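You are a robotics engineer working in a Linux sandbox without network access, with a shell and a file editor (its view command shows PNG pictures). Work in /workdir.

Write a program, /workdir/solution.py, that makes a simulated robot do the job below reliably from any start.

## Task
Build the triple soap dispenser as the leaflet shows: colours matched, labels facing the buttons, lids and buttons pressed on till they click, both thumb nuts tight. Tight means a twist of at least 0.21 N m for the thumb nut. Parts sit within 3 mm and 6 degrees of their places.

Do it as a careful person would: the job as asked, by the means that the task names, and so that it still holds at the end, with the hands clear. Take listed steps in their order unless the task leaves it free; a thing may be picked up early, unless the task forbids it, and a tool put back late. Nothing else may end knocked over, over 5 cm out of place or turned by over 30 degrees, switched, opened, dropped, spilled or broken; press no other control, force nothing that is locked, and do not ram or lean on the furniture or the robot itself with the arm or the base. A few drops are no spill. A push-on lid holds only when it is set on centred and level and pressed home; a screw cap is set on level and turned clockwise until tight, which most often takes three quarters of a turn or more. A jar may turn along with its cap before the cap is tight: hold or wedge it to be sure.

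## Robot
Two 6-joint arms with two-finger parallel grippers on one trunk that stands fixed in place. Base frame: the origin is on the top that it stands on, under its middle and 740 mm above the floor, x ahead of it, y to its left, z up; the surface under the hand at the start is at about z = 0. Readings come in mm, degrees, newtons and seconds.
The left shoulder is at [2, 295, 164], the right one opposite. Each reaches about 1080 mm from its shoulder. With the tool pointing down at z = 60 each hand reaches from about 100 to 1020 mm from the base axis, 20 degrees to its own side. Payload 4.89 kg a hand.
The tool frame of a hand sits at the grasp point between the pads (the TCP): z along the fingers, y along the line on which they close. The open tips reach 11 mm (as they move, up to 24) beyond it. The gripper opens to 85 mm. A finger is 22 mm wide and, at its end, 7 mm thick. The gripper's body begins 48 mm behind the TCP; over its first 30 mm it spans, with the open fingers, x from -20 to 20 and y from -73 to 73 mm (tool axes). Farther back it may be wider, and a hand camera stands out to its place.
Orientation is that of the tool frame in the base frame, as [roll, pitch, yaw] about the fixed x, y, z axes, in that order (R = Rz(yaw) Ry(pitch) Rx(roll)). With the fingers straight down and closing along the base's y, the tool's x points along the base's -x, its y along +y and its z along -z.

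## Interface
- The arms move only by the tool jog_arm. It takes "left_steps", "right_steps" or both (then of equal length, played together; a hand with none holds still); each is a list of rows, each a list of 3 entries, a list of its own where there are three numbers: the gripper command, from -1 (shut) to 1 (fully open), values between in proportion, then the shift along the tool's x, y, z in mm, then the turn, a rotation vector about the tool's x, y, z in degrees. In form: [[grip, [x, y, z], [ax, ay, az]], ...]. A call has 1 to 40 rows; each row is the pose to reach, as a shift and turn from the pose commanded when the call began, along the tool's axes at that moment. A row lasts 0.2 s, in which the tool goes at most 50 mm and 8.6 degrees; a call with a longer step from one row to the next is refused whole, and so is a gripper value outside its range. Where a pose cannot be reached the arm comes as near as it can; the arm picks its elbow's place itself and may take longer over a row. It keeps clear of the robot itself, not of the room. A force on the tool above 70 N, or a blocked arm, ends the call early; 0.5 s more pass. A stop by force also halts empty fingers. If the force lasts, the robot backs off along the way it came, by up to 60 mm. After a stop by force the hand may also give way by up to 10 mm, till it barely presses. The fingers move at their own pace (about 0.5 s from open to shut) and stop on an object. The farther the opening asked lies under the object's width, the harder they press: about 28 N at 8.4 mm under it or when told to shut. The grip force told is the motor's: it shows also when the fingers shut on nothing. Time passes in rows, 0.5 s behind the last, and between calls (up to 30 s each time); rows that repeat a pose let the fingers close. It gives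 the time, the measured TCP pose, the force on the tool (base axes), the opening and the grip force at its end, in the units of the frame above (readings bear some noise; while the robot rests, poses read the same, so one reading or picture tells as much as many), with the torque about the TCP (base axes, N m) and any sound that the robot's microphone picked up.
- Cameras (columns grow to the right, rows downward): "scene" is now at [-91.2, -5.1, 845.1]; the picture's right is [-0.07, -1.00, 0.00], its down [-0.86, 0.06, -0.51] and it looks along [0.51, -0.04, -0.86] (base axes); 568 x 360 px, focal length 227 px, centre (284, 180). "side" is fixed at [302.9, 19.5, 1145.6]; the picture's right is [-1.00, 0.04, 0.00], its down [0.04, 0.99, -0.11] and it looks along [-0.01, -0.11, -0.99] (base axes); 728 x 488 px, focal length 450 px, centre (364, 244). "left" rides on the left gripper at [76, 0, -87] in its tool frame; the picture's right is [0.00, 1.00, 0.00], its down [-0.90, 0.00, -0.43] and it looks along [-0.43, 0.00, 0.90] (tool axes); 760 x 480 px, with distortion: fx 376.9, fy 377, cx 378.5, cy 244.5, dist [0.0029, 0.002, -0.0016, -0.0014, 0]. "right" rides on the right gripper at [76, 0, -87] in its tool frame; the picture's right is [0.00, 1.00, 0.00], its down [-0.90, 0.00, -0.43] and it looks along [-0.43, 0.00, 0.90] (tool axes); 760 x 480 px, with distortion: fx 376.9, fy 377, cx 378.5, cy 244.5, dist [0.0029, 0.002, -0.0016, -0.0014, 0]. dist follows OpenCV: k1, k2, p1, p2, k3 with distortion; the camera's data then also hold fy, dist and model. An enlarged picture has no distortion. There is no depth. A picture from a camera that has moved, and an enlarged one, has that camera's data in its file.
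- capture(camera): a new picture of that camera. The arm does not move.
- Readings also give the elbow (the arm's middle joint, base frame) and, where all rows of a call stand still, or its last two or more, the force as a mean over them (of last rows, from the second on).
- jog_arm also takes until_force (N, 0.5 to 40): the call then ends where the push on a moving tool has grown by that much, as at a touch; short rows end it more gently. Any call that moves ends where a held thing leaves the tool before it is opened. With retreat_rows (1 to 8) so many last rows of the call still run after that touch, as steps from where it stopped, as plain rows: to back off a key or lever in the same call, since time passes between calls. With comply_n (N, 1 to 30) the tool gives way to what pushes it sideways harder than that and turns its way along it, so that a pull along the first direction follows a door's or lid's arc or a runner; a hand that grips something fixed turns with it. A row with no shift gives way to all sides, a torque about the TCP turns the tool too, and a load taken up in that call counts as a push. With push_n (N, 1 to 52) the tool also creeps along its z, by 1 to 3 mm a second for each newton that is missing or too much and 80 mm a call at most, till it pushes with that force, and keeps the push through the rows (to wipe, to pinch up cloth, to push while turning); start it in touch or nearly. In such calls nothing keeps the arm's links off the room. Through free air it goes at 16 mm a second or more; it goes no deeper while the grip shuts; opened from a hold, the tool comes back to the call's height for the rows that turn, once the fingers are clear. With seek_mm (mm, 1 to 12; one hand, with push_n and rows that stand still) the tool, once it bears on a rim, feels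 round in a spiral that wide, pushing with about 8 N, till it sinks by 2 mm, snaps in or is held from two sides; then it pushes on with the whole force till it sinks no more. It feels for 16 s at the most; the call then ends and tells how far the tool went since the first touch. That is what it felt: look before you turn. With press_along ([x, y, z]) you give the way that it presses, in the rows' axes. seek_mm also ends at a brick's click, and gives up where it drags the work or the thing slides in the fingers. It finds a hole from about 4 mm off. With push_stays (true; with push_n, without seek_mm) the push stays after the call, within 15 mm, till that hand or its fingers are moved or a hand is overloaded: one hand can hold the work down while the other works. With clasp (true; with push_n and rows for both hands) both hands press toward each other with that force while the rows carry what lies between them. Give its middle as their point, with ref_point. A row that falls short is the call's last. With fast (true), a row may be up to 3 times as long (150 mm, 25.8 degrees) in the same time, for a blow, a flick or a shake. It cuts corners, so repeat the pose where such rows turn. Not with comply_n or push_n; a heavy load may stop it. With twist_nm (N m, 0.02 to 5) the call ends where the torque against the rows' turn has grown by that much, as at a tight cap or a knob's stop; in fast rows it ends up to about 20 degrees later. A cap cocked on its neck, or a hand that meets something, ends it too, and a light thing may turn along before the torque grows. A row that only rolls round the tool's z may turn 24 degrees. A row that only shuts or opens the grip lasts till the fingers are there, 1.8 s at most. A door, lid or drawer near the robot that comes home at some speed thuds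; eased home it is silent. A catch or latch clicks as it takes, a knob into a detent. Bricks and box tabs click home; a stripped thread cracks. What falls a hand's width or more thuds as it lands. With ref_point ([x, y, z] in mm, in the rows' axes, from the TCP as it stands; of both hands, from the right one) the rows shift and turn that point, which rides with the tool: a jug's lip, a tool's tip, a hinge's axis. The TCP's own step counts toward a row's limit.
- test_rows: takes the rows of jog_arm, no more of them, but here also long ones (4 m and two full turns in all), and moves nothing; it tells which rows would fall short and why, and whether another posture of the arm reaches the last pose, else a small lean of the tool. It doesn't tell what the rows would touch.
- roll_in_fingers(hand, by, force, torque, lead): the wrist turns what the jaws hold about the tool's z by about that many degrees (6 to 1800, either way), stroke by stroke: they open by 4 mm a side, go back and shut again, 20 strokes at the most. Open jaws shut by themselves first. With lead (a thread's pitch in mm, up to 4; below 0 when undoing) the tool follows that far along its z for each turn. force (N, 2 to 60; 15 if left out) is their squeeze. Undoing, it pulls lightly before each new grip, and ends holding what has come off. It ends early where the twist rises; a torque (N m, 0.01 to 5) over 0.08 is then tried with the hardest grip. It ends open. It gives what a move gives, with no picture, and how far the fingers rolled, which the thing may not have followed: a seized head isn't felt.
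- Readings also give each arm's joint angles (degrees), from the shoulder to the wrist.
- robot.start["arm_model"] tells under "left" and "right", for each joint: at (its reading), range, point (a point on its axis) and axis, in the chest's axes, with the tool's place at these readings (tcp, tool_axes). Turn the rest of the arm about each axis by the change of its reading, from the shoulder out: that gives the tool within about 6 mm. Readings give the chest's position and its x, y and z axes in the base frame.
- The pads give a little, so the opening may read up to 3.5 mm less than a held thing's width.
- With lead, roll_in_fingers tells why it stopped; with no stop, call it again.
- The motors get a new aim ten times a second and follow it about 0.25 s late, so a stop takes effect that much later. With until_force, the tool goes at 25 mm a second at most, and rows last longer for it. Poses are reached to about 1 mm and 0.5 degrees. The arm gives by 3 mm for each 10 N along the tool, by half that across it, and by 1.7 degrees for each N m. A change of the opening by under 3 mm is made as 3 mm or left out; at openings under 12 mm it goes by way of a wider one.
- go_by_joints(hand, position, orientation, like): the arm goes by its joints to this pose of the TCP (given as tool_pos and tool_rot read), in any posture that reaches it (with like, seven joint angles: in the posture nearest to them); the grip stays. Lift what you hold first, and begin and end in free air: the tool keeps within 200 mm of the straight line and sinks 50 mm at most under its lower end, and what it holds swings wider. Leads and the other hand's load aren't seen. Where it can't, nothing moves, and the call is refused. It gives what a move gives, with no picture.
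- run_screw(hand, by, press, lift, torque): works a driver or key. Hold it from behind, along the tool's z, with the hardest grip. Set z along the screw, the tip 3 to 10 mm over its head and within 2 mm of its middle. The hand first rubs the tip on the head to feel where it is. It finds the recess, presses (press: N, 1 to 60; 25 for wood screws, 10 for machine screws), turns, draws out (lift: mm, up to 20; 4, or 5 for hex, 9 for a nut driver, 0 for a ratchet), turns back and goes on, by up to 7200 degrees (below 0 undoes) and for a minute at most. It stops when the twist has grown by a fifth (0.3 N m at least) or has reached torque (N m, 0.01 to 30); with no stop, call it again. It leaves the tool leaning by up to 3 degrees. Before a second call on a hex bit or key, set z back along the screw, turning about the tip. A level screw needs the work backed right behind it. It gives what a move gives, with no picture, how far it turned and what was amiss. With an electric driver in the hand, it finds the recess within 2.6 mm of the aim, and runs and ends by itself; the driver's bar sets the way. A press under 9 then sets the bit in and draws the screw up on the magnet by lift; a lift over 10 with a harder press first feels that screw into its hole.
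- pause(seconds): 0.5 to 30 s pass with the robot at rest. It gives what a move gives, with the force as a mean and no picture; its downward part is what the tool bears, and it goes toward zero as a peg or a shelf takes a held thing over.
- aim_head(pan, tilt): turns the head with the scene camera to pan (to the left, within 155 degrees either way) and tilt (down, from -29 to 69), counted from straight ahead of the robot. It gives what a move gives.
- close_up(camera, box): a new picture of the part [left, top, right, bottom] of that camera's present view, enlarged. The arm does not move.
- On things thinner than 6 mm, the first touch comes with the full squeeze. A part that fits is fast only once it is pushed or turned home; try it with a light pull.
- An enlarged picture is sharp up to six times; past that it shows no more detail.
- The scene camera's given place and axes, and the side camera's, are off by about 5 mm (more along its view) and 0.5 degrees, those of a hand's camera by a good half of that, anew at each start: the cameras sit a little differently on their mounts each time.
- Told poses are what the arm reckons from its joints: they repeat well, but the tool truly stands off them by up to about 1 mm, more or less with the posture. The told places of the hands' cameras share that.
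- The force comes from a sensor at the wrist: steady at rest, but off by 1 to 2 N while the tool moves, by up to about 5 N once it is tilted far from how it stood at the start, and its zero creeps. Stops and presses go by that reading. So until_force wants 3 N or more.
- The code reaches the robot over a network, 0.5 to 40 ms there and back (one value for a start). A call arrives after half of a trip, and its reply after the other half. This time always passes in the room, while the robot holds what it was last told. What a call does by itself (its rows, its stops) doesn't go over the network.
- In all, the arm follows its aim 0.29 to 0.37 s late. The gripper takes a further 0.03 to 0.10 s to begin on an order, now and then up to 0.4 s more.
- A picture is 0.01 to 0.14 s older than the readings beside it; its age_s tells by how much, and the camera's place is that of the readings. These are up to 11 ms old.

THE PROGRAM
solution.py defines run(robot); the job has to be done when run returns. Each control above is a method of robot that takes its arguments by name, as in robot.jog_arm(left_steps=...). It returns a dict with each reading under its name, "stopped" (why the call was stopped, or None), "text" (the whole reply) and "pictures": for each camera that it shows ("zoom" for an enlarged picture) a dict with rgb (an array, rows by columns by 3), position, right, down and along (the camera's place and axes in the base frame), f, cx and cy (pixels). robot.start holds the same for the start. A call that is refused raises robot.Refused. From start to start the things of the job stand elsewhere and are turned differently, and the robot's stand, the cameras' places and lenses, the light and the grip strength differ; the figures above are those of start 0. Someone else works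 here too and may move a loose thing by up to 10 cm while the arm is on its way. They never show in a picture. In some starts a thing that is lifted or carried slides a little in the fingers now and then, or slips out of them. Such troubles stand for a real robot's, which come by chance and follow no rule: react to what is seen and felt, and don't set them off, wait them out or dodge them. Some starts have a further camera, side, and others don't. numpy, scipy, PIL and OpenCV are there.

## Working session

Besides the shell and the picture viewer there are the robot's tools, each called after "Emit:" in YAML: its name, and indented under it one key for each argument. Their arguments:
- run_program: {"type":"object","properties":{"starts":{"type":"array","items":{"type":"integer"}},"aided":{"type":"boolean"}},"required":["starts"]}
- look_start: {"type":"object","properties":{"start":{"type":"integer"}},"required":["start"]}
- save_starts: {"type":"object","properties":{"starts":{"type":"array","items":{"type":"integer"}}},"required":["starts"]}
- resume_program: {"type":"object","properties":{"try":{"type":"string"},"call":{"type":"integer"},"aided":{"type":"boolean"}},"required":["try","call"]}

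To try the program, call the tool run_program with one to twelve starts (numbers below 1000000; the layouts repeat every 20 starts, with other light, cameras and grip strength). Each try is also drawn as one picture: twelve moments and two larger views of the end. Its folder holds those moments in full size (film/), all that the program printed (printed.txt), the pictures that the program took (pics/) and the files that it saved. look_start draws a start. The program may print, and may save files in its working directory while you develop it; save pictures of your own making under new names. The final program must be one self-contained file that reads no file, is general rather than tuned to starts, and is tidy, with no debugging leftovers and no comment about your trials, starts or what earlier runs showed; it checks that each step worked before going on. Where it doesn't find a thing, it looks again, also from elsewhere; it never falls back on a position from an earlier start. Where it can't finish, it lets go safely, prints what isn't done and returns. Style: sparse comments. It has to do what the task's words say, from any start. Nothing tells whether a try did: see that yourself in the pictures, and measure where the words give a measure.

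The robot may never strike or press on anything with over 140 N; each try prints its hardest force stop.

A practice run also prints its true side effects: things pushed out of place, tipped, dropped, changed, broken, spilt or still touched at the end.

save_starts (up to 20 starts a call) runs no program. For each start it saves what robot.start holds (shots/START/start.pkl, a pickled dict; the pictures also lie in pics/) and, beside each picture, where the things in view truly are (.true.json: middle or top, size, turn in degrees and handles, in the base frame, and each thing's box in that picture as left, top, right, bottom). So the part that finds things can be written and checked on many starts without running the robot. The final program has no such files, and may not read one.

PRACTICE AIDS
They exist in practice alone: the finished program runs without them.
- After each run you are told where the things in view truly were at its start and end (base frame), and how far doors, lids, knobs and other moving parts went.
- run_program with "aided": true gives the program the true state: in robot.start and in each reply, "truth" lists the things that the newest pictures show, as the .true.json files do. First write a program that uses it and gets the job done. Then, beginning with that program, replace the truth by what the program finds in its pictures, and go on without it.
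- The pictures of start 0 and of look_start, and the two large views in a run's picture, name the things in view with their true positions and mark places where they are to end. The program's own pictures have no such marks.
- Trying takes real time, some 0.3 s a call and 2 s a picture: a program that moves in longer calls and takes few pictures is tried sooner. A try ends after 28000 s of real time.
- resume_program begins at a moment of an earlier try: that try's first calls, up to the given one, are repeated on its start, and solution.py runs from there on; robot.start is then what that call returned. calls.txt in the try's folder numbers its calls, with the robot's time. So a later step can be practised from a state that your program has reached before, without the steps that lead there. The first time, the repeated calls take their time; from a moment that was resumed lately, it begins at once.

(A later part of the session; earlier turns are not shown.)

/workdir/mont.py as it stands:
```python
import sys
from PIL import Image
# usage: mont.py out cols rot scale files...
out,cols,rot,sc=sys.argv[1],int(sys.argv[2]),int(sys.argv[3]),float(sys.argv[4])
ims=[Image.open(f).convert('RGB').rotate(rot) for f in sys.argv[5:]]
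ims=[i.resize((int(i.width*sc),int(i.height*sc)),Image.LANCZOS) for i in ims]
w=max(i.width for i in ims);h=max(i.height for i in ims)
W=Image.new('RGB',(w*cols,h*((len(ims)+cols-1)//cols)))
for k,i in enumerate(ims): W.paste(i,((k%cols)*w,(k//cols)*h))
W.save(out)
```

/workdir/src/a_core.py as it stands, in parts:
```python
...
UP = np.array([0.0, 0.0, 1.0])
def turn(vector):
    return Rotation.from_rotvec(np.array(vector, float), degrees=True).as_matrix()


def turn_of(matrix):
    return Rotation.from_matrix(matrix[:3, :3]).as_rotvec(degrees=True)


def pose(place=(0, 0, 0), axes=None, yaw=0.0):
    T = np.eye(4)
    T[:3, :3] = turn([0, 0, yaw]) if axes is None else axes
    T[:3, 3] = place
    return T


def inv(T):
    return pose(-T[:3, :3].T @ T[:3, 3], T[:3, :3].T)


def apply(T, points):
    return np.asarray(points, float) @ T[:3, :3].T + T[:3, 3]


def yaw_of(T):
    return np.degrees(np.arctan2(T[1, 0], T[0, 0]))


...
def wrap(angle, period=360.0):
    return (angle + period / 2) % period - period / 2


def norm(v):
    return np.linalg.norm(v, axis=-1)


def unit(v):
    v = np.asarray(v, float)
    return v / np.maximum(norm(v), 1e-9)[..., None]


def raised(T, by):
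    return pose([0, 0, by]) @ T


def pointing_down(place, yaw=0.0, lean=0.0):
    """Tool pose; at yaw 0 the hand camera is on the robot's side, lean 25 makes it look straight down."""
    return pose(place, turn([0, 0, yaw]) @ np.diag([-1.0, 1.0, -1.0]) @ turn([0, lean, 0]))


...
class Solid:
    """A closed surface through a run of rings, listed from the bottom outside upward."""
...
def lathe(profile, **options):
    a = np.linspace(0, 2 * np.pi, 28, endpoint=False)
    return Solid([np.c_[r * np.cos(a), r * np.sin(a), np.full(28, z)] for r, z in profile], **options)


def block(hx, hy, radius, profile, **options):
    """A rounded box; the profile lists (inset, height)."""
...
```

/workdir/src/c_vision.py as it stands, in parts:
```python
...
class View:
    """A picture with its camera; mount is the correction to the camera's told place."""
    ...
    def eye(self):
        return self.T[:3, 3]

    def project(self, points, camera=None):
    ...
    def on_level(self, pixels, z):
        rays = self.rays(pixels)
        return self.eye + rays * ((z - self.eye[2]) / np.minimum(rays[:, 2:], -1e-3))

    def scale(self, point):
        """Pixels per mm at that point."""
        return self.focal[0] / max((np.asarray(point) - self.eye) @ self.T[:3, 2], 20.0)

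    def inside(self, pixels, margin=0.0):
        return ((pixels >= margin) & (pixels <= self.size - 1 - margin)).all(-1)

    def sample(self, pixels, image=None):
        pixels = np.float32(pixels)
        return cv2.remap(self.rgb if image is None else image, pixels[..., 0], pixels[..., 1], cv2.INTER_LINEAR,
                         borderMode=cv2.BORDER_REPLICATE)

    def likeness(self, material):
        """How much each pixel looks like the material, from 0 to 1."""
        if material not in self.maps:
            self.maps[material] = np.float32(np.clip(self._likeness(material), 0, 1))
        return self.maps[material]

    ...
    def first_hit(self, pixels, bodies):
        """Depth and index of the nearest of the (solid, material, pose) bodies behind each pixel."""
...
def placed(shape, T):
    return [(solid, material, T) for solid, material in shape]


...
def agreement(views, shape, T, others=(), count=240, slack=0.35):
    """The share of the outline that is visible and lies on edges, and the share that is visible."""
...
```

View /workdir/pics/a.png

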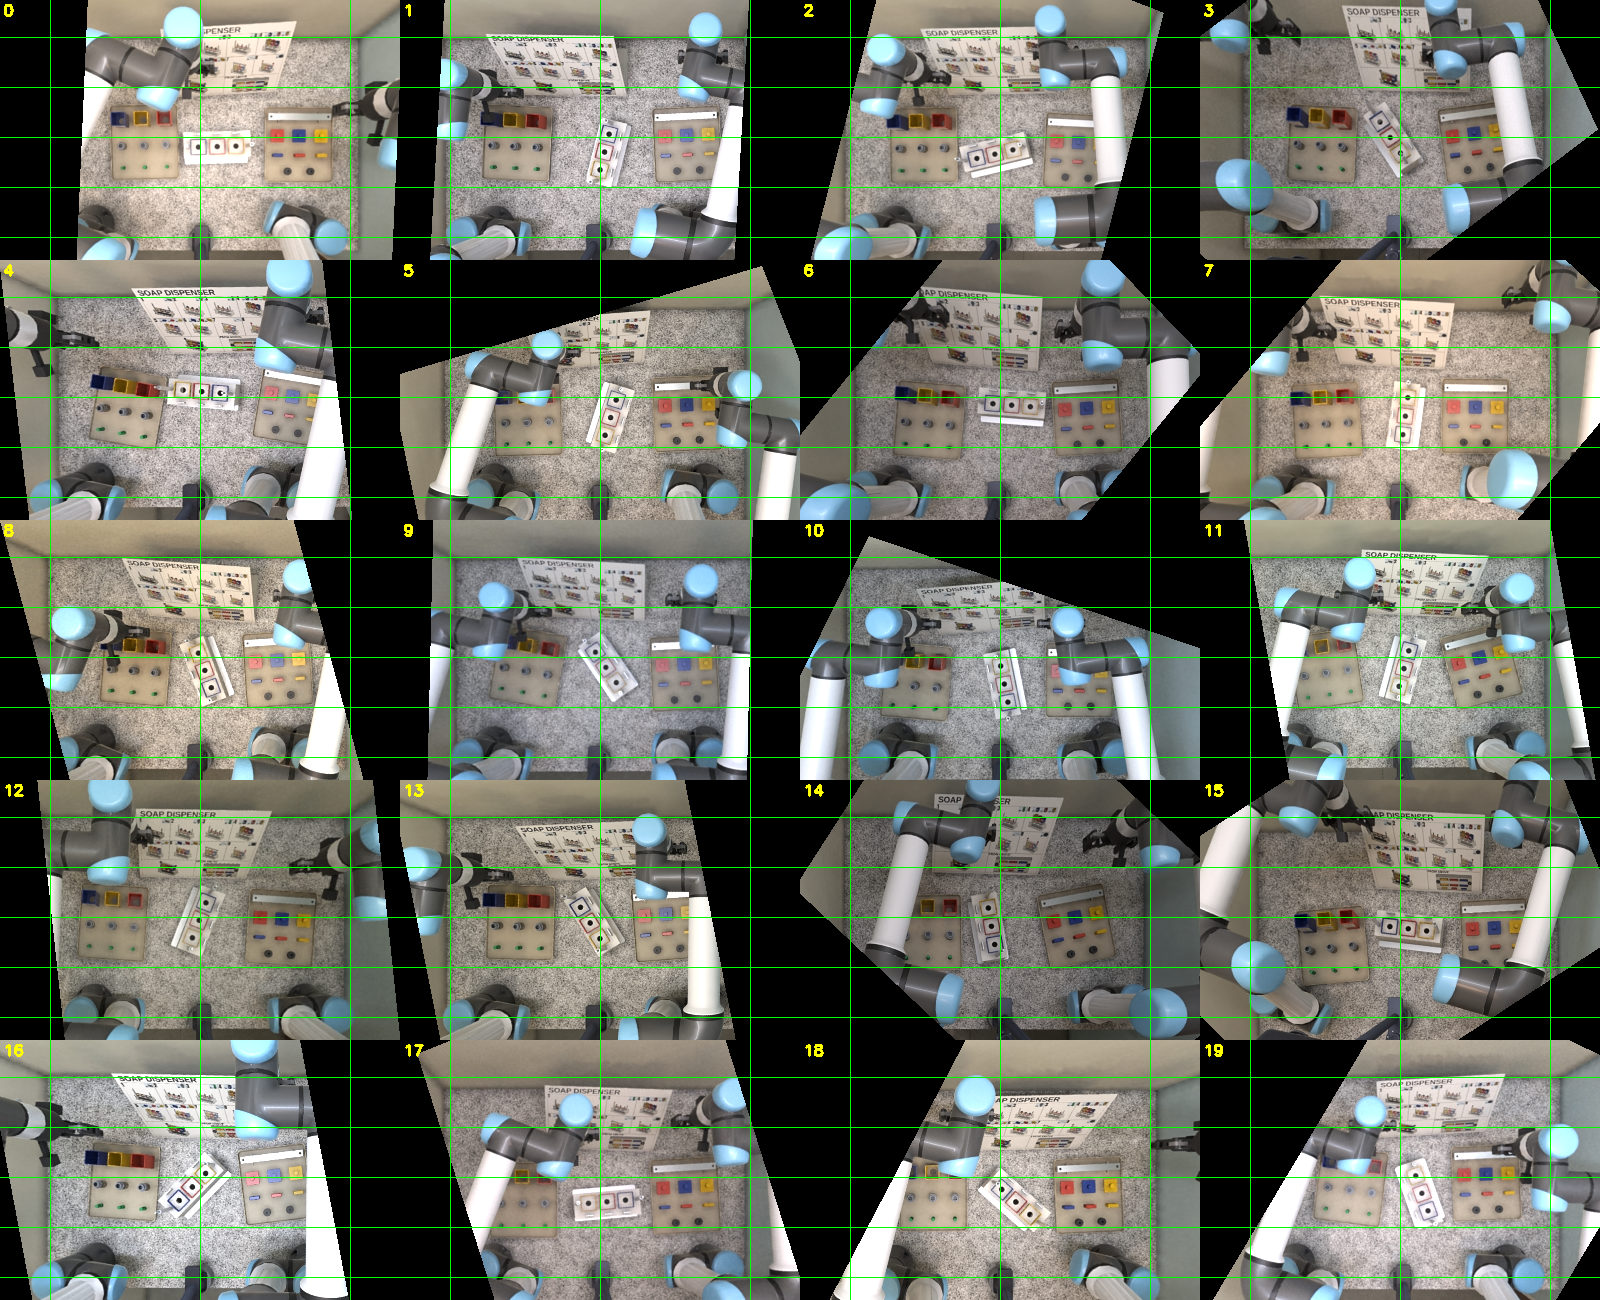

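```bash
cd /workdir; cat > src/b_shapes.py <<'E'
COLOURS = ("yellow", "red", "blue")
TRAY, DECK, SHOULDER, STUD_TOP = 4.0, 78.0, 169.0, 195.0
PITCH, POST, TAB, TAB_TOP = 70.0, 112.0, 47.2, 93.5


def frame_shape():
    """Origin on the table under the middle pocket, x toward the blue one, the buttons at -y."""
    shape = [(box((-125, 125), (-57, 40), (DECK - 6, DECK)), "metal"),
             (box((-124, 124), (-50, 39), (4, DECK - 6)), None),
             (box((-125, 125), (-58, 68), (0, 4)), None)]
    for k, colour in enumerate(COLOURS):
        x = (k - 1) * PITCH
        rim = [(0, 0), (0, 8.2), (0.8, 9), (1.6, 9), (3.1, 7.5), (3.1, 0)]
        tab = [(0, DECK), (0, TAB_TOP - 1), (1, TAB_TOP)]
        shape += [(block(29.9, 29.9, 3.6, rim, hollow=True, at=pose([x, 0, DECK])), colour),
                  (block(15.7, 2.2, 0, tab, at=pose([x, -TAB, 0])), "metal")]
    post = [(7, DECK), (7, SHOULDER), (3.9, SHOULDER), (3.9, STUD_TOP - 1), (3, STUD_TOP)]
    return shape + [(lathe(post, at=pose([x, 0, 0])), "metal") for x in (-POST, POST)]


@functools.lru_cache(None)
def part_shape(kind, colour=None):
    """Origin in the middle of the underside; a tank's label is at -y."""
    if kind == "nozzle":
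        return [(lathe([(3.9, 0), (10.35, 10), (10.35, 28), (16, 28), (16, 31), (12, 31), (12, 41.8), (10.8, 43),
                        (9.3, 43), (8, 41.7), (8, 29)]), "grey")]
    if kind == "valve":
        return [(lathe([(6.3, 0), (7.3, 1), (7.3, 10.9), (6.3, 11.9), (4.9, 11.9), (4.9, 19.3), (6.3, 20.7),
                        (6.3, 30), (5.3, 31)]), "green")]
    if kind == "tank":
        wall = [(0.8, 0), (0, 0.8), (0, 71.2), (0.8, 72), (1.8, 72), (3, 70.8), (3, 0)]
        return [(block(26, 26, 3.2, wall, hollow=True), colour), (box((-23.2, 23.2), (-23.2, 23.2), (3.5, 6.5)), None)]
    if kind == "lid":
        return [(block(22.6, 22.6, 1.5, [(1, 0), (0, 1), (0, 6)]), colour),
                (block(26, 26, 3.2, [(0, 6), (0, 11), (1, 12)]), colour),
                (lathe([(9, 12), (9, 23), (8, 24)]), colour)]
    if kind == "button":
        return [(block(20, 7, 3.2, [(0, 0), (0, 23.2), (1.8, 25)]), colour)]
    if kind == "bar":
        holes = [(lathe([(5.2, 8), (5.2, 8.05)], at=pose([x, 0, 0])), "metal") for x in (-POST, POST)]
        return [(block(123, 13, 0, [(0, 0), (0, 8)]), "metal")] + holes
    return [(lathe([(4.3, 0), (14, 0), (15, 1), (15, 11), (14, 12), (4.3, 12)], hollow=True), "black")]


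def tip_reach(opening):
    """How far the finger tips stand beyond the TCP."""
    return np.sqrt(57.5 ** 2 - (opening / 2 - 5.5) ** 2) - 33.0


@functools.lru_cache(64)
def gripper_shape(opening):
    """Convex pieces in the tool frame; the first two are the pads, the last is the camera."""
    half, tip = opening / 2, tip_reach(opening)
    arc = np.linspace(0, np.pi / 2, 5)
    pad = np.r_[[[-10.85, tip - 37.5], [10.85, tip - 37.5]],
                np.c_[6.1 + 4.75 * np.cos(arc), tip - 4.75 + 4.75 * np.sin(arc)],
                np.c_[-6.1 - 4.75 * np.sin(arc), tip - 4.75 + 4.75 * np.cos(arc)]]
    swing = np.arctan2(tip + 33, half - 5.5) - 0.99
    knee = np.array([30.6 + 31.7 * np.cos(swing), -83.5 + 31.7 * np.sin(swing)])
    outer = np.array([[half + 14, tip - 37.5], [half + 2, tip - 37.5], [25, -92], knee + [5, -5], knee + [6, 2],
                      [half + 31, tip - 48]])
    inner = np.array([[half + 14, tip - 42], [half + 1.5, tip - 40], [7, -78], [20, -82]])
    sides = [turn([0, 0, 0]), turn([0, 0, 180])]
    shape = [(Solid([np.c_[pad, np.full(len(pad), y)] for y in (half, half + 7.5)],
                    at=pose(axes=side @ turn([90, 0, 0]))), "black") for side in sides]
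    for side in sides:
        at = pose(axes=side @ np.array([[0, 0, 1], [1, 0, 0], [0, 1, 0]]))
        back = np.array([[half + 14.5, tip - 6], [half + 7, tip - 6], [half + 7, tip - 40], [half + 14.5, tip - 40]])
        shape += [(Solid([np.c_[edge, np.full(len(edge), x)] for x in (-width, width)], at=at), None)
                  for edge, width in ((back, 8), (outer, 14), (inner, 19.5))]
    return shape + [(solid, None) for solid in (
        box((-19.5, 19.5), (-40, 40), (-95, -60)), lathe([(40, -290), (38, -99), (26, -88)]),
        box((-58, -30), (-17, 17), (-130, -82)), box((30, 100), (-18, 18), (-130, -80)))]


def surface_points(shape, spacing=3.0):
    points = []
    for solid, _ in shape:
        for a, b, c in solid.points[solid.faces]:
            n = int(max(norm(b - a), norm(c - a)) / spacing) + 1
            u, v = np.triu_indices(n + 1)
            points.append(a + np.outer(u / n, b - a) + np.outer((v - u) / n, c - a))
    points = np.concatenate(points)
    return points[np.unique(np.round(points / spacing), axis=0, return_index=True)[1]]


def clearance(tool, opening, cloud):
    """Distance from the gripper to the nearest of the points, at most 30."""
    points = apply(inv(tool), cloud)
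    points = points[(abs(points[:, :2]) < (130, 105)).all(1) & (points[:, 2] < 55)]
    least = 30.0
    for solid, _ in gripper_shape(round(opening)):
        gap = norm(np.maximum(0, np.maximum(solid.points.min(0) - points, points - solid.points.max(0))))
        near = gap < max(least, 0.01)
        if near.any():
            planes = (points[near] @ solid.normals.T - solid.levels).max(1)
            least = min(least, np.where(gap[near] > 0, np.maximum(planes, gap[near]), planes).min())
    return least


FRAME = frame_shape()

E
cat > src/e_arm.py <<'E'
# ---------------------------------------------------------------- arms

class Trouble(Exception):
    """A step that did not work."""


class Arm:
    def __init__(self, robot, side, readings):
        self.robot, self.side, self.readings = robot, side, readings
        self.sign = 1 if side == "left" else -1
        model = robot.start["arm_model"][side]
        points = np.array(model["point"]) + robot.start["chest position"]
        self.base = points[0]
        self.offset = abs((points[6] - points[0]) @ model["axis"][1])
        self.wrist_length = abs((np.array(model["tcp"]) - model["point"][5]) @ model["axis"][6])
        self.aim = self.tool
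        self.grip = 1.0
        self.mount, self.gains = np.eye(4), np.ones(3)
        self.holding, self.held = None, None
        self.heard = ""

    @property
    def tool(self):
        angles = self.readings[self.side + "_tool_rot"]
        return pose(self.readings[self.side + "_tool_pos"], Rotation.from_euler("xyz", angles, degrees=True).as_matrix())

    @property
    def opening(self):
        return float(self.readings[self.side + "_opening"])

    @property
    def force(self):
        return np.array(self.readings[self.side + "_contact_force"], float)

    @property
    def torque(self):
        return np.array(self.readings[self.side + "_ft_torque"], float)

    def call(self, name, **arguments):
        reply = getattr(self.robot, name)(**arguments)
        self.readings.update(reply)
        return reply

    def look(self, points=None, margin=6.0):
        """A picture from the hand camera, enlarged on the points if any are given."""
        box = None
        if points is not None:
            self.wide.T = self.tool @ self.camera @ self.mount
            pixels = self.wide.project(points)
            pad = margin * self.wide.scale(np.mean(points, 0))
            low, high = np.maximum(pixels.min(0) - pad, 0), np.minimum(pixels.max(0) + pad, self.wide.size)
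            share = max(((high - low) / self.wide.size).max(), 0.25)
            if share < 0.85:
                half = self.wide.size * share / 2
                middle = np.clip((low + high) / 2, half, self.wide.size - half)
                box = [int(v) for v in (*(middle - half), *(middle + half))]
        if box:
            view = View(self.call("close_up", camera=self.side, box=box)["pictures"]["zoom"], self.mount, self.gains)
        else:
            picture = self.call("capture", camera=self.side)["pictures"][self.side]
            view, self.wide = View(picture, self.mount, self.gains), View(picture)
            self.camera = inv(self.tool) @ view.told
        view.tool = self.tool
        view.hands = placed(gripper_shape(round(self.opening, 1))[:-3], self.tool)
        return view

    def arm_plane(self, place, axis):
        """The wrist's middle and the level direction in which the arm reaches out."""
        wrist = place - self.wrist_length * axis
        d = wrist - self.base
        angle = np.arctan2(d[1], d[0]) + self.sign * np.arcsin(min(self.offset / norm(d[:2]), 1.0))
        return wrist, np.array([np.cos(angle), np.sin(angle), 0.0])

    def unrolled(self, place, axis):
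        """The tool's axes with its last joint at zero."""
        x = unit(np.cross(np.cross(UP, self.arm_plane(place, axis)[1]), axis))
        return np.c_[x, np.cross(axis, x), axis]

    def roll(self, T):
        return yaw_of(self.unrolled(T[:3, 3], T[:3, 2]).T @ T[:3, :3])

    def room(self, T):
        """Roughly how far the pose is from folding the arm into itself or leaving its range."""
        wrist, out = self.arm_plane(T[:3, 3], T[:3, 2])
        plane = np.array([out, UP]).T
        elbow_end = wrist + 100 * self.unrolled(T[:3, 3], T[:3, 2])[:, 0]
        stretch = norm((elbow_end - self.base) @ plane)
        bulk = apply(T, [[100, 0, -100], [-58, 0, -105], [0, 73, -60], [0, -73, -60], [0, 0, 20]])
        return min(stretch - 140, 800 - stretch, norm((bulk - self.base) @ plane).min() - 85,
                   norm((wrist - self.base)[:2]) - self.offset - 15, 4 * (173 - abs(self.roll(T))))

    def between(self, a, b, step=36.0, swing=8.0):
        """Poses from a to b, easing in and out, that keep the last joint in its range."""
        first, last = self.roll(a), self.roll(b)

        def at(t):
            place, axis = a[:3, 3] + t * (b - a)[:3, 3], unit(a[:3, 2] + t * (b - a)[:3, 2])
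            return pose(place, self.unrolled(place, axis) @ turn([0, 0, first + t * (last - first)]))

        times = np.linspace(0, 1, 25)
        fine = [at(t) for t in times]
        spent = np.cumsum([0] + [max(norm((q - p)[:3, 3]) / step, norm(turn_of(inv(p) @ q)) / swing, 1e-6)
                                 for p, q in zip(fine, fine[1:])])
        shares = np.r_[0.4, np.ones(max(int(np.ceil(spent[-1] - 0.8)), 0)), 0.4]
        return [at(t) for t in np.interp(np.cumsum(shares) / shares.sum() * spent[-1], spent, times)]

    def rows(self, poses):
        steps = [inv(self.aim) @ T for T in poses]
        return {self.side + "_steps": [[self.grip, T[:3, 3].tolist(), turn_of(T).tolist()] for T in steps]}

    def play(self, poses, **options):
        """Goes through the poses; returns why the arm stopped early, if it did."""
        poses = list(poses)
        while poses:
            turned = np.cumsum([norm(turn_of(inv(p) @ q)) for p, q in zip([self.aim] + poses, poses[:40])])
            count = max(int((turned < 170).sum()), 1)
            reply = self.call("jog_arm", **self.rows(poses[:count]), **options)
            if reply["stopped"] or "push_n" in options or "comply_n" in options:
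                self.aim = self.tool
                return reply["stopped"]
            self.aim, poses = poses[count - 1], poses[count:]
        return None

    def route(self, stations, **pace):
        return [T for a, b in zip([self.aim] + list(stations), stations) for T in self.between(a, b, **pace)]

    def reaches(self, stations):
        try:
            reply = self.robot.test_rows(**self.rows(self.route(stations, step=400.0, swing=60.0)))
        except self.robot.Refused:
            return False
        return "short" not in reply["text"]

    def go(self, *stations, **pace):
        """Moves through free air."""
        stopped = self.play(self.route(stations, **pace))
        error = inv(self.tool) @ self.aim
        if norm(error[:3, 3]) > 1.2 or norm(turn_of(error)) > 0.5:
            self.aim = self.tool
        if stopped or norm((self.tool - stations[-1])[:3, 3]) > 15:
            raise Trouble(f"the {self.side} arm stopped on its way: {stopped or 'out of reach'}")

    def toward(self, T):
        """The aim that should bring the measured pose to T."""
        return self.aim @ inv(self.tool) @ T

    def line(self, target, step, **options):
        n = int(np.ceil(max(norm((target - self.aim)[:3, 3]) / step, norm(turn_of(inv(self.aim) @ target)) / 6, 1)))
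        change = inv(self.aim) @ target
        return self.play([self.aim @ pose(change[:3, 3] * i / n, turn(turn_of(change) * i / n))
                          for i in range(1, n + 1)], **options)

    def settle(self, T, within=0.3):
        """Takes up the joints' slack till the tool stands over T."""
        for _ in range(4):
            error = (T - self.tool)[:3, 3]
            if norm(error[:2]) < within and abs(error[2]) < 0.8 and norm(turn_of(inv(self.tool) @ T)) < 0.25:
                return
            self.line(self.toward(T), 10)

    def open(self, width):
        self.grip = float(np.clip(width / 42.5 - 1, -1, 1))
        for _ in range(3):
            self.play([self.aim])
            if (abs(self.opening - width) < 3.5 if width else self.readings[self.side + "_grasp_force"] > 10):
                return


E
cat > src/z_debug.py <<'E'


# ---- development only
import pickle as _pk, time as _tm, traceback as _tb
LOG = []
def note(*a):
    s = ' '.join(np.array2string(x, precision=2, suppress_small=True) if isinstance(x, np.ndarray) else f'{x:.2f}' if isinstance(x, float) else str(x) for x in a)
    LOG.append(('note', s, None))
class _Rec:
    def __init__(s, r): s.r = r; s.start = r.start; s.Refused = r.Refused; s.n = 0; s.keep('start', {}, r.start)
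    def keep(s, name, k, rep):
        LOG.append((name, k, {a: (b if a != 'pictures' else {c: {x: y for x, y in p.items() if x != 'rgb'} for c, p in b.items()}) for a, b in rep.items()}))
    def __getattr__(s, name):
        def f(**k):
            try: rep = getattr(s.r, name)(**k)
            except s.Refused as e:
                LOG.append(('refused', str(e), None)); raise
            s.keep(name, k, rep); return rep
        return f
_run = run
def run(robot):
    t = _tm.time()
    try: _run(_Rec(robot))
    except Exception: _tb.print_exc(); raise
    finally:
        _pk.dump(LOG, open('log.pkl', 'wb')); print('real', round(_tm.time() - t), 'cpu', round(_tm.process_time()))
E
cat src/a_core.py src/b_shapes.py src/c_vision.py src/e_arm.py > solution.py; cat >> solution.py <<'E'
def run(robot):
    rd=dict(robot.start);A=[Arm(robot,s,rd) for s in('left','right')]
    for a in A: a.go(raised(a.aim,max(0,340-a.aim[2,3])),pointing_down([400,a.sign*310,420],0,10));a.look()
    for a in A:
        a.go(pointing_down([390,0,420],0,10));a.look()
        a.go(pointing_down([400,a.sign*310,420],0,10))
E
cat src/z_debug.py >> solution.py
```

```text
(no output)
```

Emit:
run_program:
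  starts: [2,3,8,10,11,15]
  aided: true

```text
start 2: the program ran to its end; ended at 16 s after 10 calls; force stops 0; side effects: none; picture: runs/005_start2/film.png
truly, at the start (base frame, mm): dispenser frame middle [334.0, 3.0, 97.0], turned 103.0 degrees; dispenser nozzle middle [358.0, 387.0, 26.0], turned -89.0 degrees; rubber valve middle [273.0, 385.0, 20.0], turned -89.0 degrees; soap tank middle [460.0, 303.0, 40.0], turned -89.0 degrees; dispenser nozzle middle [360.0, 301.0, 26.0], turned -89.0 degrees; rubber valve middle [275.0, 299.0, 20.0], turned -89.0 degrees; soap tank middle [461.0, 217.0, 40.0], turned -89.0 degrees; dispenser nozzle middle [361.0, 215.0, 26.0], turned -89.0 degrees; rubber valve middle [276.0, 214.0, 20.0], turned -89.0 degrees; soap tank middle [458.0, 389.0, 40.0], turned -89.0 degrees; lock bar middle [461.0, -317.0, 17.0], turned -93.0 degrees; tank lid middle [381.0, -399.0, 16.0], turned -93.0 degrees; push button middle [304.0, -395.0, 17.0], turned -93.0 degrees; tank lid middle [390.0, -227.0, 16.0], turned -93.0 degrees; push button middle [309.0, -309.0, 17.0], turned -93.0 degrees; tank lid middle [386.0, -313.0, 16.0], turned -93.0 degrees
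truly, at the end (base frame, mm): dispenser frame middle [334.0, 3.0, 97.0], turned 103.0 degrees; dispenser nozzle middle [358.0, 387.0, 26.0], turned -89.0 degrees; rubber valve middle [273.0, 385.0, 20.0], turned -89.0 degrees; soap tank middle [460.0, 303.0, 40.0], turned -89.0 degrees; dispenser nozzle middle [360.0, 301.0, 26.0], turned -89.0 degrees; rubber valve middle [275.0, 299.0, 20.0], turned -89.0 degrees; soap tank middle [461.0, 217.0, 40.0], turned -89.0 degrees; dispenser nozzle middle [361.0, 215.0, 26.0], turned -89.0 degrees; rubber valve middle [276.0, 214.0, 20.0], turned -89.0 degrees; soap tank middle [458.0, 389.0, 40.0], turned -89.0 degrees; lock bar middle [461.0, -317.0, 17.0], turned -93.0 degrees; tank lid middle [381.0, -399.0, 16.0], turned -93.0 degrees; push button middle [304.0, -395.0, 17.0], turned -93.0 degrees; tank lid middle [390.0, -227.0, 16.0], turned -93.0 degrees; push button middle [309.0, -309.0, 17.0], turned -93.0 degrees; tank lid middle [386.0, -313.0, 16.0], turned -93.0 degrees
real 12 cpu 1

start 3: the program ran to its end; ended at 17 s after 10 calls; force stops 0; side effects: none; picture: runs/005_start3/film.png
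truly, at the start (base frame, mm): dispenser frame middle [370.0, 19.0, 97.0], turned 33.0 degrees; dispenser nozzle middle [359.0, 389.0, 26.0], turned -93.0 degrees; rubber valve middle [274.0, 394.0, 20.0], turned -93.0 degrees; soap tank middle [454.0, 298.0, 40.0], turned -93.0 degrees; dispenser nozzle middle [355.0, 303.0, 26.0], turned -93.0 degrees; rubber valve middle [270.0, 308.0, 20.0], turned -93.0 degrees; soap tank middle [450.0, 212.0, 40.0], turned -93.0 degrees; dispenser nozzle middle [350.0, 217.0, 26.0], turned -93.0 degrees; rubber valve middle [265.0, 222.0, 20.0], turned -93.0 degrees; soap tank middle [459.0, 384.0, 40.0], turned -93.0 degrees; lock bar middle [481.0, -290.0, 17.0], turned -82.0 degrees; tank lid middle [418.0, -385.0, 16.0], turned -82.0 degrees; push button middle [342.0, -395.0, 17.0], turned -82.0 degrees; tank lid middle [396.0, -215.0, 16.0], turned -82.0 degrees; push button middle [331.0, -310.0, 17.0], turned -82.0 degrees; tank lid middle [407.0, -300.0, 16.0], turned -82.0 degrees
truly, at the end (base frame, mm): dispenser frame middle [370.0, 19.0, 97.0], turned 33.0 degrees; dispenser nozzle middle [359.0, 389.0, 26.0], turned -93.0 degrees; rubber valve middle [274.0, 394.0, 20.0], turned -93.0 degrees; soap tank middle [454.0, 298.0, 40.0], turned -93.0 degrees; dispenser nozzle middle [355.0, 303.0, 26.0], turned -93.0 degrees; rubber valve middle [270.0, 308.0, 20.0], turned -93.0 degrees; soap tank middle [450.0, 212.0, 40.0], turned -93.0 degrees; dispenser nozzle middle [350.0, 217.0, 26.0], turned -93.0 degrees; rubber valve middle [265.0, 222.0, 20.0], turned -93.0 degrees; soap tank middle [459.0, 384.0, 40.0], turned -93.0 degrees; lock bar middle [481.0, -290.0, 17.0], turned -82.0 degrees; tank lid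 middle [418.0, -385.0, 16.0], turned -82.0 degrees; push button middle [342.0, -395.0, 17.0], turned -82.0 degrees; tank lid middle [396.0, -215.0, 16.0], turned -82.0 degrees; push button middle [331.0, -310.0, 17.0], turned -82.0 degrees; tank lid middle [407.0, -300.0, 16.0], turned -82.0 degrees
real 11 cpu 1

start 8: the program ran to its end; ended at 16 s after 10 calls; force stops 0; side effects: none; picture: runs/005_start8/film.png
truly, at the start (base frame, mm): dispenser frame middle [350.0, -31.0, 97.0], turned -159.0 degrees; dispenser nozzle middle [353.0, 348.0, 26.0], turned -94.0 degrees; rubber valve middle [268.0, 355.0, 20.0], turned -94.0 degrees; soap tank middle [446.0, 255.0, 40.0], turned -94.0 degrees; dispenser nozzle middle [346.0, 263.0, 26.0], turned -94.0 degrees; rubber valve middle [261.0, 269.0, 20.0], turned -94.0 degrees; soap tank middle [439.0, 169.0, 40.0], turned -94.0 degrees; dispenser nozzle middle [339.0, 177.0, 26.0], turned -94.0 degrees; rubber valve middle [255.0, 183.0, 20.0], turned -94.0 degrees; soap tank middle [452.0, 341.0, 40.0], turned -94.0 degrees; lock bar middle [464.0, -297.0, 17.0], turned -86.0 degrees; tank lid middle [395.0, -388.0, 16.0], turned -86.0 degrees; push button middle [318.0, -393.0, 17.0], turned -86.0 degrees; tank lid middle [383.0, -216.0, 16.0], turned -86.0 degrees; push button middle [313.0, -307.0, 17.0], turned -86.0 degrees; tank lid middle [389.0, -302.0, 16.0], turned -86.0 degrees
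truly, at the end (base frame, mm): dispenser frame middle [350.0, -31.0, 97.0], turned -159.0 degrees; dispenser nozzle middle [353.0, 348.0, 26.0], turned -94.0 degrees; rubber valve middle [268.0, 355.0, 20.0], turned -94.0 degrees; soap tank middle [446.0, 255.0, 40.0], turned -94.0 degrees; dispenser nozzle middle [346.0, 263.0, 26.0], turned -94.0 degrees; rubber valve middle [261.0, 269.0, 20.0], turned -94.0 degrees; soap tank middle [439.0, 169.0, 40.0], turned -94.0 degrees; dispenser nozzle middle [339.0, 177.0, 26.0], turned -94.0 degrees; rubber valve middle [255.0, 183.0, 20.0], turned -94.0 degrees; soap tank middle [452.0, 341.0, 40.0], turned -94.0 degrees; lock bar middle [464.0, -297.0, 17.0], turned -86.0 degrees; tank lid middle [395.0, -388.0, 16.0], turned -86.0 degrees; push button middle [318.0, -393.0, 17.0], turned -86.0 degrees; tank lid middle [383.0, -216.0, 16.0], turned -86.0 degrees; push button middle [313.0, -307.0, 17.0], turned -86.0 degrees; tank lid middle [389.0, -302.0, 16.0], turned -86.0 degrees
real 12 cpu 1

start 10: the program ran to its end; ended at 15 s after 10 calls; force stops 0; side effects: none; picture: runs/005_start10/film.png
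truly, at the start (base frame, mm): dispenser frame middle [297.0, -18.0, 97.0], turned -169.0 degrees; dispenser nozzle middle [291.0, 426.0, 26.0], turned -95.0 degrees; rubber valve middle [206.0, 433.0, 20.0], turned -95.0 degrees; soap tank middle [383.0, 331.0, 40.0], turned -95.0 degrees; dispenser nozzle middle [283.0, 340.0, 26.0], turned -95.0 degrees; rubber valve middle [198.0, 347.0, 20.0], turned -95.0 degrees; soap tank middle [375.0, 245.0, 40.0], turned -95.0 degrees; dispenser nozzle middle [276.0, 254.0, 26.0], turned -95.0 degrees; rubber valve middle [191.0, 262.0, 20.0], turned -95.0 degrees; soap tank middle [390.0, 417.0, 40.0], turned -95.0 degrees; lock bar middle [413.0, -311.0, 17.0], turned -90.0 degrees; tank lid middle [337.0, -397.0, 16.0], turned -90.0 degrees; push button middle [260.0, -396.0, 17.0], turned -90.0 degrees; tank lid middle [338.0, -225.0, 16.0], turned -90.0 degrees; push button middle [261.0, -310.0, 17.0], turned -90.0 degrees; tank lid middle [338.0, -311.0, 16.0], turned -90.0 degrees
truly, at the end (base frame, mm): dispenser frame middle [297.0, -18.0, 97.0], turned -169.0 degrees; dispenser nozzle middle [291.0, 426.0, 26.0], turned -95.0 degrees; rubber valve middle [206.0, 433.0, 20.0], turned -95.0 degrees; soap tank middle [383.0, 331.0, 40.0], turned -95.0 degrees; dispenser nozzle middle [283.0, 340.0, 26.0], turned -95.0 degrees; rubber valve middle [198.0, 347.0, 20.0], turned -95.0 degrees; soap tank middle [375.0, 245.0, 40.0], turned -95.0 degrees; dispenser nozzle middle [276.0, 254.0, 26.0], turned -95.0 degrees; rubber valve middle [191.0, 262.0, 20.0], turned -95.0 degrees; soap tank middle [390.0, 417.0, 40.0], turned -95.0 degrees; lock bar middle [413.0, -311.0, 17.0], turned -90.0 degrees; tank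 lid middle [337.0, -397.0, 16.0], turned -90.0 degrees; push button middle [260.0, -396.0, 17.0], turned -90.0 degrees; tank lid middle [338.0, -225.0, 16.0], turned -90.0 degrees; push button middle [261.0, -310.0, 17.0], turned -90.0 degrees; tank lid middle [338.0, -311.0, 16.0], turned -90.0 degrees
real 11 cpu 1

start 11: the program ran to its end; ended at 16 s after 10 calls; force stops 0; side effects: none; picture: runs/005_start11/film.png
truly, at the start (base frame, mm): dispenser frame middle [346.0, -4.0, 97.0], turned -16.0 degrees; dispenser nozzle middle [322.0, 380.0, 26.0], turned -82.0 degrees; rubber valve middle [238.0, 369.0, 20.0], turned -82.0 degrees; soap tank middle [432.0, 309.0, 40.0], turned -82.0 degrees; dispenser nozzle middle [333.0, 295.0, 26.0], turned -82.0 degrees; rubber valve middle [249.0, 284.0, 20.0], turned -82.0 degrees; soap tank middle [444.0, 223.0, 40.0], turned -82.0 degrees; dispenser nozzle middle [345.0, 210.0, 26.0], turned -82.0 degrees; rubber valve middle [261.0, 199.0, 20.0], turned -82.0 degrees; soap tank middle [421.0, 394.0, 40.0], turned -82.0 degrees; lock bar middle [464.0, -295.0, 17.0], turned -76.0 degrees; tank lid middle [413.0, -397.0, 16.0], turned -76.0 degrees; push button middle [339.0, -416.0, 17.0], turned -76.0 degrees; tank lid middle [370.0, -231.0, 16.0], turned -76.0 degrees; push button middle [317.0, -333.0, 17.0], turned -76.0 degrees; tank lid middle [392.0, -314.0, 16.0], turned -76.0 degrees
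truly, at the end (base frame, mm): dispenser frame middle [346.0, -4.0, 97.0], turned -16.0 degrees; dispenser nozzle middle [322.0, 380.0, 26.0], turned -82.0 degrees; rubber valve middle [238.0, 369.0, 20.0], turned -82.0 degrees; soap tank middle [432.0, 309.0, 40.0], turned -82.0 degrees; dispenser nozzle middle [333.0, 295.0, 26.0], turned -82.0 degrees; rubber valve middle [249.0, 284.0, 20.0], turned -82.0 degrees; soap tank middle [444.0, 223.0, 40.0], turned -82.0 degrees; dispenser nozzle middle [345.0, 210.0, 26.0], turned -82.0 degrees; rubber valve middle [261.0, 199.0, 20.0], turned -82.0 degrees; soap tank middle [421.0, 394.0, 40.0], turned -82.0 degrees; lock bar middle [464.0, -295.0, 17.0], turned -76.0 degrees; tank lid middle [413.0, -397.0, 16.0], turned -76.0 degrees; push button middle [339.0, -416.0, 17.0], turned -76.0 degrees; tank lid middle [370.0, -231.0, 16.0], turned -76.0 degrees; push button middle [317.0, -333.0, 17.0], turned -76.0 degrees; tank lid middle [392.0, -314.0, 16.0], turned -76.0 degrees
real 11 cpu 1

start 15: the program ran to its end; ended at 17 s after 10 calls; force stops 0; side effects: none; picture: runs/005_start15/film.png
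truly, at the start (base frame, mm): dispenser frame middle [336.0, -45.0, 97.0], turned 83.0 degrees; dispenser nozzle middle [270.0, 353.0, 26.0], turned -85.0 degrees; rubber valve middle [185.0, 345.0, 20.0], turned -85.0 degrees; soap tank middle [377.0, 275.0, 40.0], turned -85.0 degrees; dispenser nozzle middle [277.0, 267.0, 26.0], turned -85.0 degrees; rubber valve middle [192.0, 260.0, 20.0], turned -85.0 degrees; soap tank middle [384.0, 190.0, 40.0], turned -85.0 degrees; dispenser nozzle middle [284.0, 181.0, 26.0], turned -85.0 degrees; rubber valve middle [200.0, 174.0, 20.0], turned -85.0 degrees; soap tank middle [369.0, 361.0, 40.0], turned -85.0 degrees; lock bar middle [433.0, -371.0, 17.0], turned -87.0 degrees; tank lid middle [362.0, -460.0, 16.0], turned -87.0 degrees; push button middle [285.0, -463.0, 17.0], turned -87.0 degrees; tank lid middle [354.0, -288.0, 16.0], turned -87.0 degrees; push button middle [281.0, -377.0, 17.0], turned -87.0 degrees; tank lid middle [358.0, -374.0, 16.0], turned -87.0 degrees
truly, at the end (base frame, mm): dispenser frame middle [336.0, -45.0, 97.0], turned 83.0 degrees; dispenser nozzle middle [270.0, 353.0, 26.0], turned -85.0 degrees; rubber valve middle [185.0, 345.0, 20.0], turned -85.0 degrees; soap tank middle [377.0, 275.0, 40.0], turned -85.0 degrees; dispenser nozzle middle [277.0, 267.0, 26.0], turned -85.0 degrees; rubber valve middle [192.0, 260.0, 20.0], turned -85.0 degrees; soap tank middle [384.0, 190.0, 40.0], turned -85.0 degrees; dispenser nozzle middle [284.0, 181.0, 26.0], turned -85.0 degrees; rubber valve middle [200.0, 174.0, 20.0], turned -85.0 degrees; soap tank middle [369.0, 361.0, 40.0], turned -85.0 degrees; lock bar middle [433.0, -371.0, 17.0], turned -87.0 degrees; tank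 lid middle [362.0, -460.0, 16.0], turned -87.0 degrees; push button middle [285.0, -463.0, 17.0], turned -87.0 degrees; tank lid middle [354.0, -288.0, 16.0], turned -87.0 degrees; push button middle [281.0, -377.0, 17.0], turned -87.0 degrees; tank lid middle [358.0, -374.0, 16.0], turned -87.0 degrees
real 11 cpu 1
```

```bash
cd /workdir; ls runs; ls runs/*_start15/pics; python3 mont.py pics/a.png 3 180 .7 $(ls runs/*_start15/pics/*.png | tail -4) $(ls runs/*_start8/pics/*.png | tail -4|head -2)
```

```text
002_start0
003_start0
004_start10
005_start10
005_start11
005_start15
005_start2
005_start3
005_start8
000_left.json
000_left.png
000_right.json
000_right.png
000_scene.json
000_scene.png
000_side.json
000_side.png
002_left.json
002_left.png
005_right.json
005_right.png
007_left.json
007_left.png
011_right.json
011_right.png
```

View /workdir/pics/a.png

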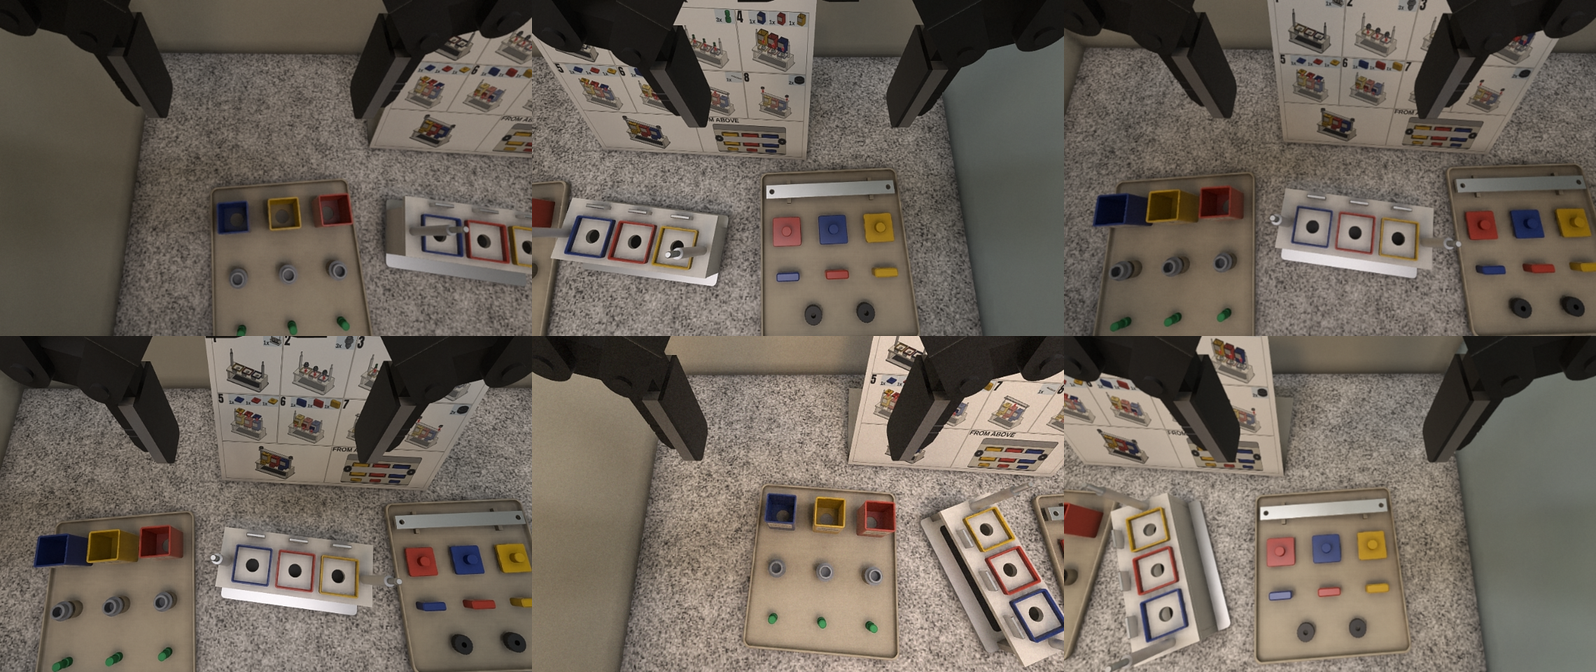

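```bash
cd /workdir; cat > src/d_find.py <<'E'
# ---------------------------------------------------------------- finding things

COMPASS = np.array([[np.cos(a), np.sin(a)] for a in np.radians(np.arange(0, 360, 15))])
FLAT = [15, 15, 1, 0, 0, 10]


def roughness(view):
    grey = view.rgb.mean(2)
    smooth = cv2.GaussianBlur(grey, (0, 0), 3)
    return cv2.medianBlur(np.uint8(np.clip(1000 * abs(grey - smooth) / (smooth + 20), 0, 255)), 9) / 1000


def colour_gains(view):
    """Gains that make the speckled table top a faintly warm grey."""
    rgb = view.rgb
    speckled = cv2.erode(np.uint8(roughness(view) > 0.03), np.ones((9, 9), np.uint8)) > 0
    plain = (rgb.min(2) > 0.6 * rgb.max(2)) & (rgb.min(2) > 50)
    grey = np.median(rgb[speckled & plain if (speckled & plain).sum() > 5000 else plain], 0)
    return grey.mean() / grey * [1.02, 1.0, 0.98]


def blueness(view, blur):
    rgb = cv2.GaussianBlur(view.rgb, (0, 0), blur)
    return (rgb[..., 2] - rgb[..., 0]) / (rgb[..., 2] + rgb[..., 0] + 5)


def masks(view, material):
    if material in HUES:
        return [view.likeness(material) > 0.35]
    grey = cv2.GaussianBlur(view.rgb.max(2), (0, 0), 1.2)
    grey /= np.percentile(grey, 70)
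    plain = sum(view.likeness(colour) for colour in HUES) < 0.7
    if material == "black":
        return [plain & (grey < level) for level in (0.4, 0.52, 0.64)]
    blue = blueness(view, 1.2)
    found = [plain & (blue > level) for level in (-0.07, -0.04, 0.0, 0.02)]
    if material == "metal":
        found += [plain & (blue > -0.07) & (roughness(view) < 0.03), plain & (grey > 1.25)]
    return found


def blobs(view, material, known=(), least=40):
    """Outer corners of the patches of that material which no known body accounts for."""
    found = []
    for mask in masks(view, material):
        mask = np.uint8(mask)
        if material in HUES:
            mask = cv2.morphologyEx(mask, cv2.MORPH_CLOSE, np.ones((3, 3), np.uint8))
        else:
            mask = cv2.morphologyEx(mask, cv2.MORPH_OPEN, cv2.getStructuringElement(cv2.MORPH_ELLIPSE, (5, 5)))
        hulls = [cv2.convexHull(c) for c in cv2.findContours(mask, cv2.RETR_LIST, cv2.CHAIN_APPROX_SIMPLE)[0]
                 if cv2.contourArea(c, True) < -least]
        found += [hull[:, 0].astype(float) for hull in hulls]
    if not found:
        return []
    hit = view.first_hit([(c.min(0) + c.max(0)) / 2 for c in found], list(known) + view.hands)[1]
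    return [corners for corners, index in zip(found, hit) if index < 0]


def lay_on_blob(view, corners, points, poses):
    """Slides each pose on its level till its points span the blob; gives (misfit in mm, pose), the best first."""
    span = (corners @ COMPASS.T).max(0) + 0.5
    clouds = np.array([apply(T, points) for T in poses])
    middles = (clouds.min(1) + clouds.max(1)) / 2
    centre = (corners.min(0) + corners.max(0)) / 2
    spot = view.on_level([centre], middles[0, 2])[0]
    shifts = np.array([view.on_level([centre], m[2])[0] - m for m in middles])
    slopes = COMPASS @ (view.project(spot + np.eye(3)[:2]) - view.project(spot)).T
    for _ in range(3):
        gaps = span - (view.project(clouds + shifts[:, None]) @ COMPASS.T).max(1)
        shifts[:, :2] += gaps @ np.linalg.pinv(slopes).T
    misfit = np.sqrt((gaps ** 2).mean(1)) / view.scale(spot)
    return [(misfit[i], pose(shifts[i]) @ poses[i]) for i in np.argsort(misfit)]


def corners_of(shape):
    return np.concatenate([solid.points for solid, _ in shape])


def on_table(T):
    return 60 < T[0, 3] < 720 and abs(T[1, 3]) < 620


def find_frame(view, shape, known=()):
    """The frame's pose from any two of its coloured stations; shape includes what has been fitted."""
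    stations = []
    for k, colour in enumerate(COLOURS):
        x = (k - 1) * PITCH
        points = corners_of([piece for piece in shape if piece[1] == colour]) - [x, 0, 0]
        yaws = range(0, 360 if points[:, 1].min() < -40 else 90, 10)
        for corners in blobs(view, colour, known, 60):
            misfit, T = lay_on_blob(view, corners, points, [pose(yaw=a) for a in yaws])[0]
            if misfit < 9 and on_table(T):
                stations.append((x, T[:3, 3], misfit))
    guesses = [(p[2] + q[2] + abs(norm(q[1] - p[1]) - (q[0] - p[0])), p, q)
               for p, q in itertools.combinations(stations, 2) if q[0] > p[0]]
    best = None, 0.0
    for misfit, p, q in sorted(guesses, key=lambda g: g[0])[:5]:
        if misfit < 30 and best[1] < 0.6:
            d = q[1] - p[1]
            guess = pose((p[1] + q[1]) / 2, yaw=np.degrees(np.arctan2(d[1], d[0]))) @ pose([-(p[0] + q[0]) / 2, 0, 0])
            best = max(best, fit([view], shape, guess, [15, 15, 3, 0, 0, 8], (10, 5, 2), known, count=900),
                       key=lambda b: b[1])
    return best[0] if best[1] > 0.45 else None


def find_trays(view):
    """Pose and half sizes of the beige trays that lie wholly in view."""
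    x, y = np.mgrid[0:760:2, -700:700:2]
    pixels = view.project(np.stack([x, y, np.full(x.shape, 10)], -1))
    beige = (blueness(view, 2) < -0.075) & (sum(view.likeness(colour) for colour in HUES) < 0.5)
    mask = np.uint8((view.sample(pixels, np.float32(beige)) > 0.5) & view.inside(pixels))
    mask = cv2.morphologyEx(mask, cv2.MORPH_OPEN, np.ones((3, 3), np.uint8))
    trays = []
    for contour in cv2.findContours(mask, cv2.RETR_EXTERNAL, cv2.CHAIN_APPROX_SIMPLE)[0]:
        (column, row), (wide, high), angle = cv2.minAreaRect(contour)
        if 110 < min(wide, high) and max(wide, high) < 170 and cv2.contourArea(contour) > 0.6 * wide * high:
            trays.append((pose([2 * row, 2 * column - 700, 0], yaw=-angle), np.array([high, wide])))
    return trays


def find_parts(view, shape, rests, known=()):
    """Poses in which the shape is seen lying in one of the rests, with their ratings."""
    found = []
    for corners in blobs(view, shape[0][1], known):
        misfit, guess = lay_on_blob(view, corners, corners_of(shape), rests)[0]
        if misfit > 3 or not on_table(guess):
            continue
        T, rating = fit([view], shape, guess, FLAT, (5, 2), known)
        found.append((rating, misfit, T))
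    return found


E
cat >> dev.py <<'E'
def load(run):
    import os
    run=glob.glob(f'/workdir/runs/{run}')[0]
    L=pickle.load(open(run+'/log.pkl','rb'))
    files=sorted(glob.glob(run+'/pics/*.png'),key=lambda f:int(os.path.basename(f).split('_')[0]));files=[f for f in files if not os.path.basename(f).startswith('000_')]
    P=[e for e in L if e[0] in('capture','close_up')];files=files[len(files)-len(P):]
    for e,f in zip(P,files): e[2]['file']=f
    return L,P
def mkview(e,mount=np.eye(4),gains=np.ones(3)):
    r=e[2];side=e[1]['camera'];p=dict(r['pictures']['zoom' if e[0]=='close_up' else side]);p['rgb']=np.array(Image.open(r['file']).convert('RGB'))
    v=View(p,mount,gains);v.side=side;v.r=r
    if side in('left','right'):
        v.tool=pose(r[side+'_tool_pos'],Rotation.from_euler('xyz',r[side+'_tool_rot'],degrees=True).as_matrix());v.hands=placed(gripper_shape(round(r[side+'_opening'],1))[:-3],v.tool)
    return v
E
cat > t1.py <<'E'
from dev import *
ims=[]
for s in (2,3,8,10,11,15):
    L,P=load(f'005_start{s}');truth=L[0][2]['truth'];C=np.array([t['centre'] for t in truth])
    for i,e in enumerate(P):
        g=colour_gains(mkview(e));v=mkview(e,gains=g);t=time.time()
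        F=find_frame(v,FRAME)
        if i>1:
            print(s,'frame',None if F is None else (apply(F,[0,5,0])-C[0]*[1,1,0],round(wrap(yaw_of(F)-truth[0]['yaw']),1),round(agreement([v],FRAME,F,count=900)[0],2)),g,round(time.time()-t,1));continue
        known=placed(FRAME,F) if F is not None else []
        print(s,[(T[:2,3].round(),round(wrap(yaw_of(T),90)),h.round()) for T,h in find_trays(v)],end=' ')
        for kind,cols,z,yaws in ([('nozzle',[None],4,[0]),('valve',[None],4,[0]),('tank',COLOURS,4,range(0,90,10)),('lid',COLOURS,4,range(0,90,10)),('button',COLOURS,4,range(0,180,10)),('bar',[None],13,range(0,180,2)),('nut',[None],4,[0])]):
            o=[]
            for c in cols:
                for r,m,T in sorted(find_parts(v,part_shape(kind,c),[pose([0,0,z],yaw=a) for a in yaws],known),key=lambda a:-a[0]):
                    if all(norm(T[:3,3]-q[2][:3,3])>15 for q in o): o.append((r,m,T))
            K=np.array([t['centre'] for t in truth if kind in t['name']]+[[0,0,0]])
            if o: print(kind,' '.join(f'{r:.2f}/{m:.1f}/{norm(K[:,:2]-T[:2,3]).min():.0f}' for r,m,T in o),end=' ')
        print(round(time.time()-t,1))
E
python3 t1.py
```

```text
Traceback (most recent call last):
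  File "/workdir/t1.py", line 6, in <module>
    g=colour_gains(mkview(e));v=mkview(e,gains=g);t=time.time()
                   ~~~~~~^^^
  File "/workdir/dev.py", line 55, in mkview
    v.tool=pose(r[side+'_tool_pos'],Rotation.from_euler('xyz',r[side+'_tool_rot'],degrees=True).as_matrix());v.hands=placed(gripper_shape(round(r[side+'_opening'],1))[:-3],v.tool)
                ~^^^^^^^^^^^^^^^^^^
KeyError: 'left_tool_pos'
```

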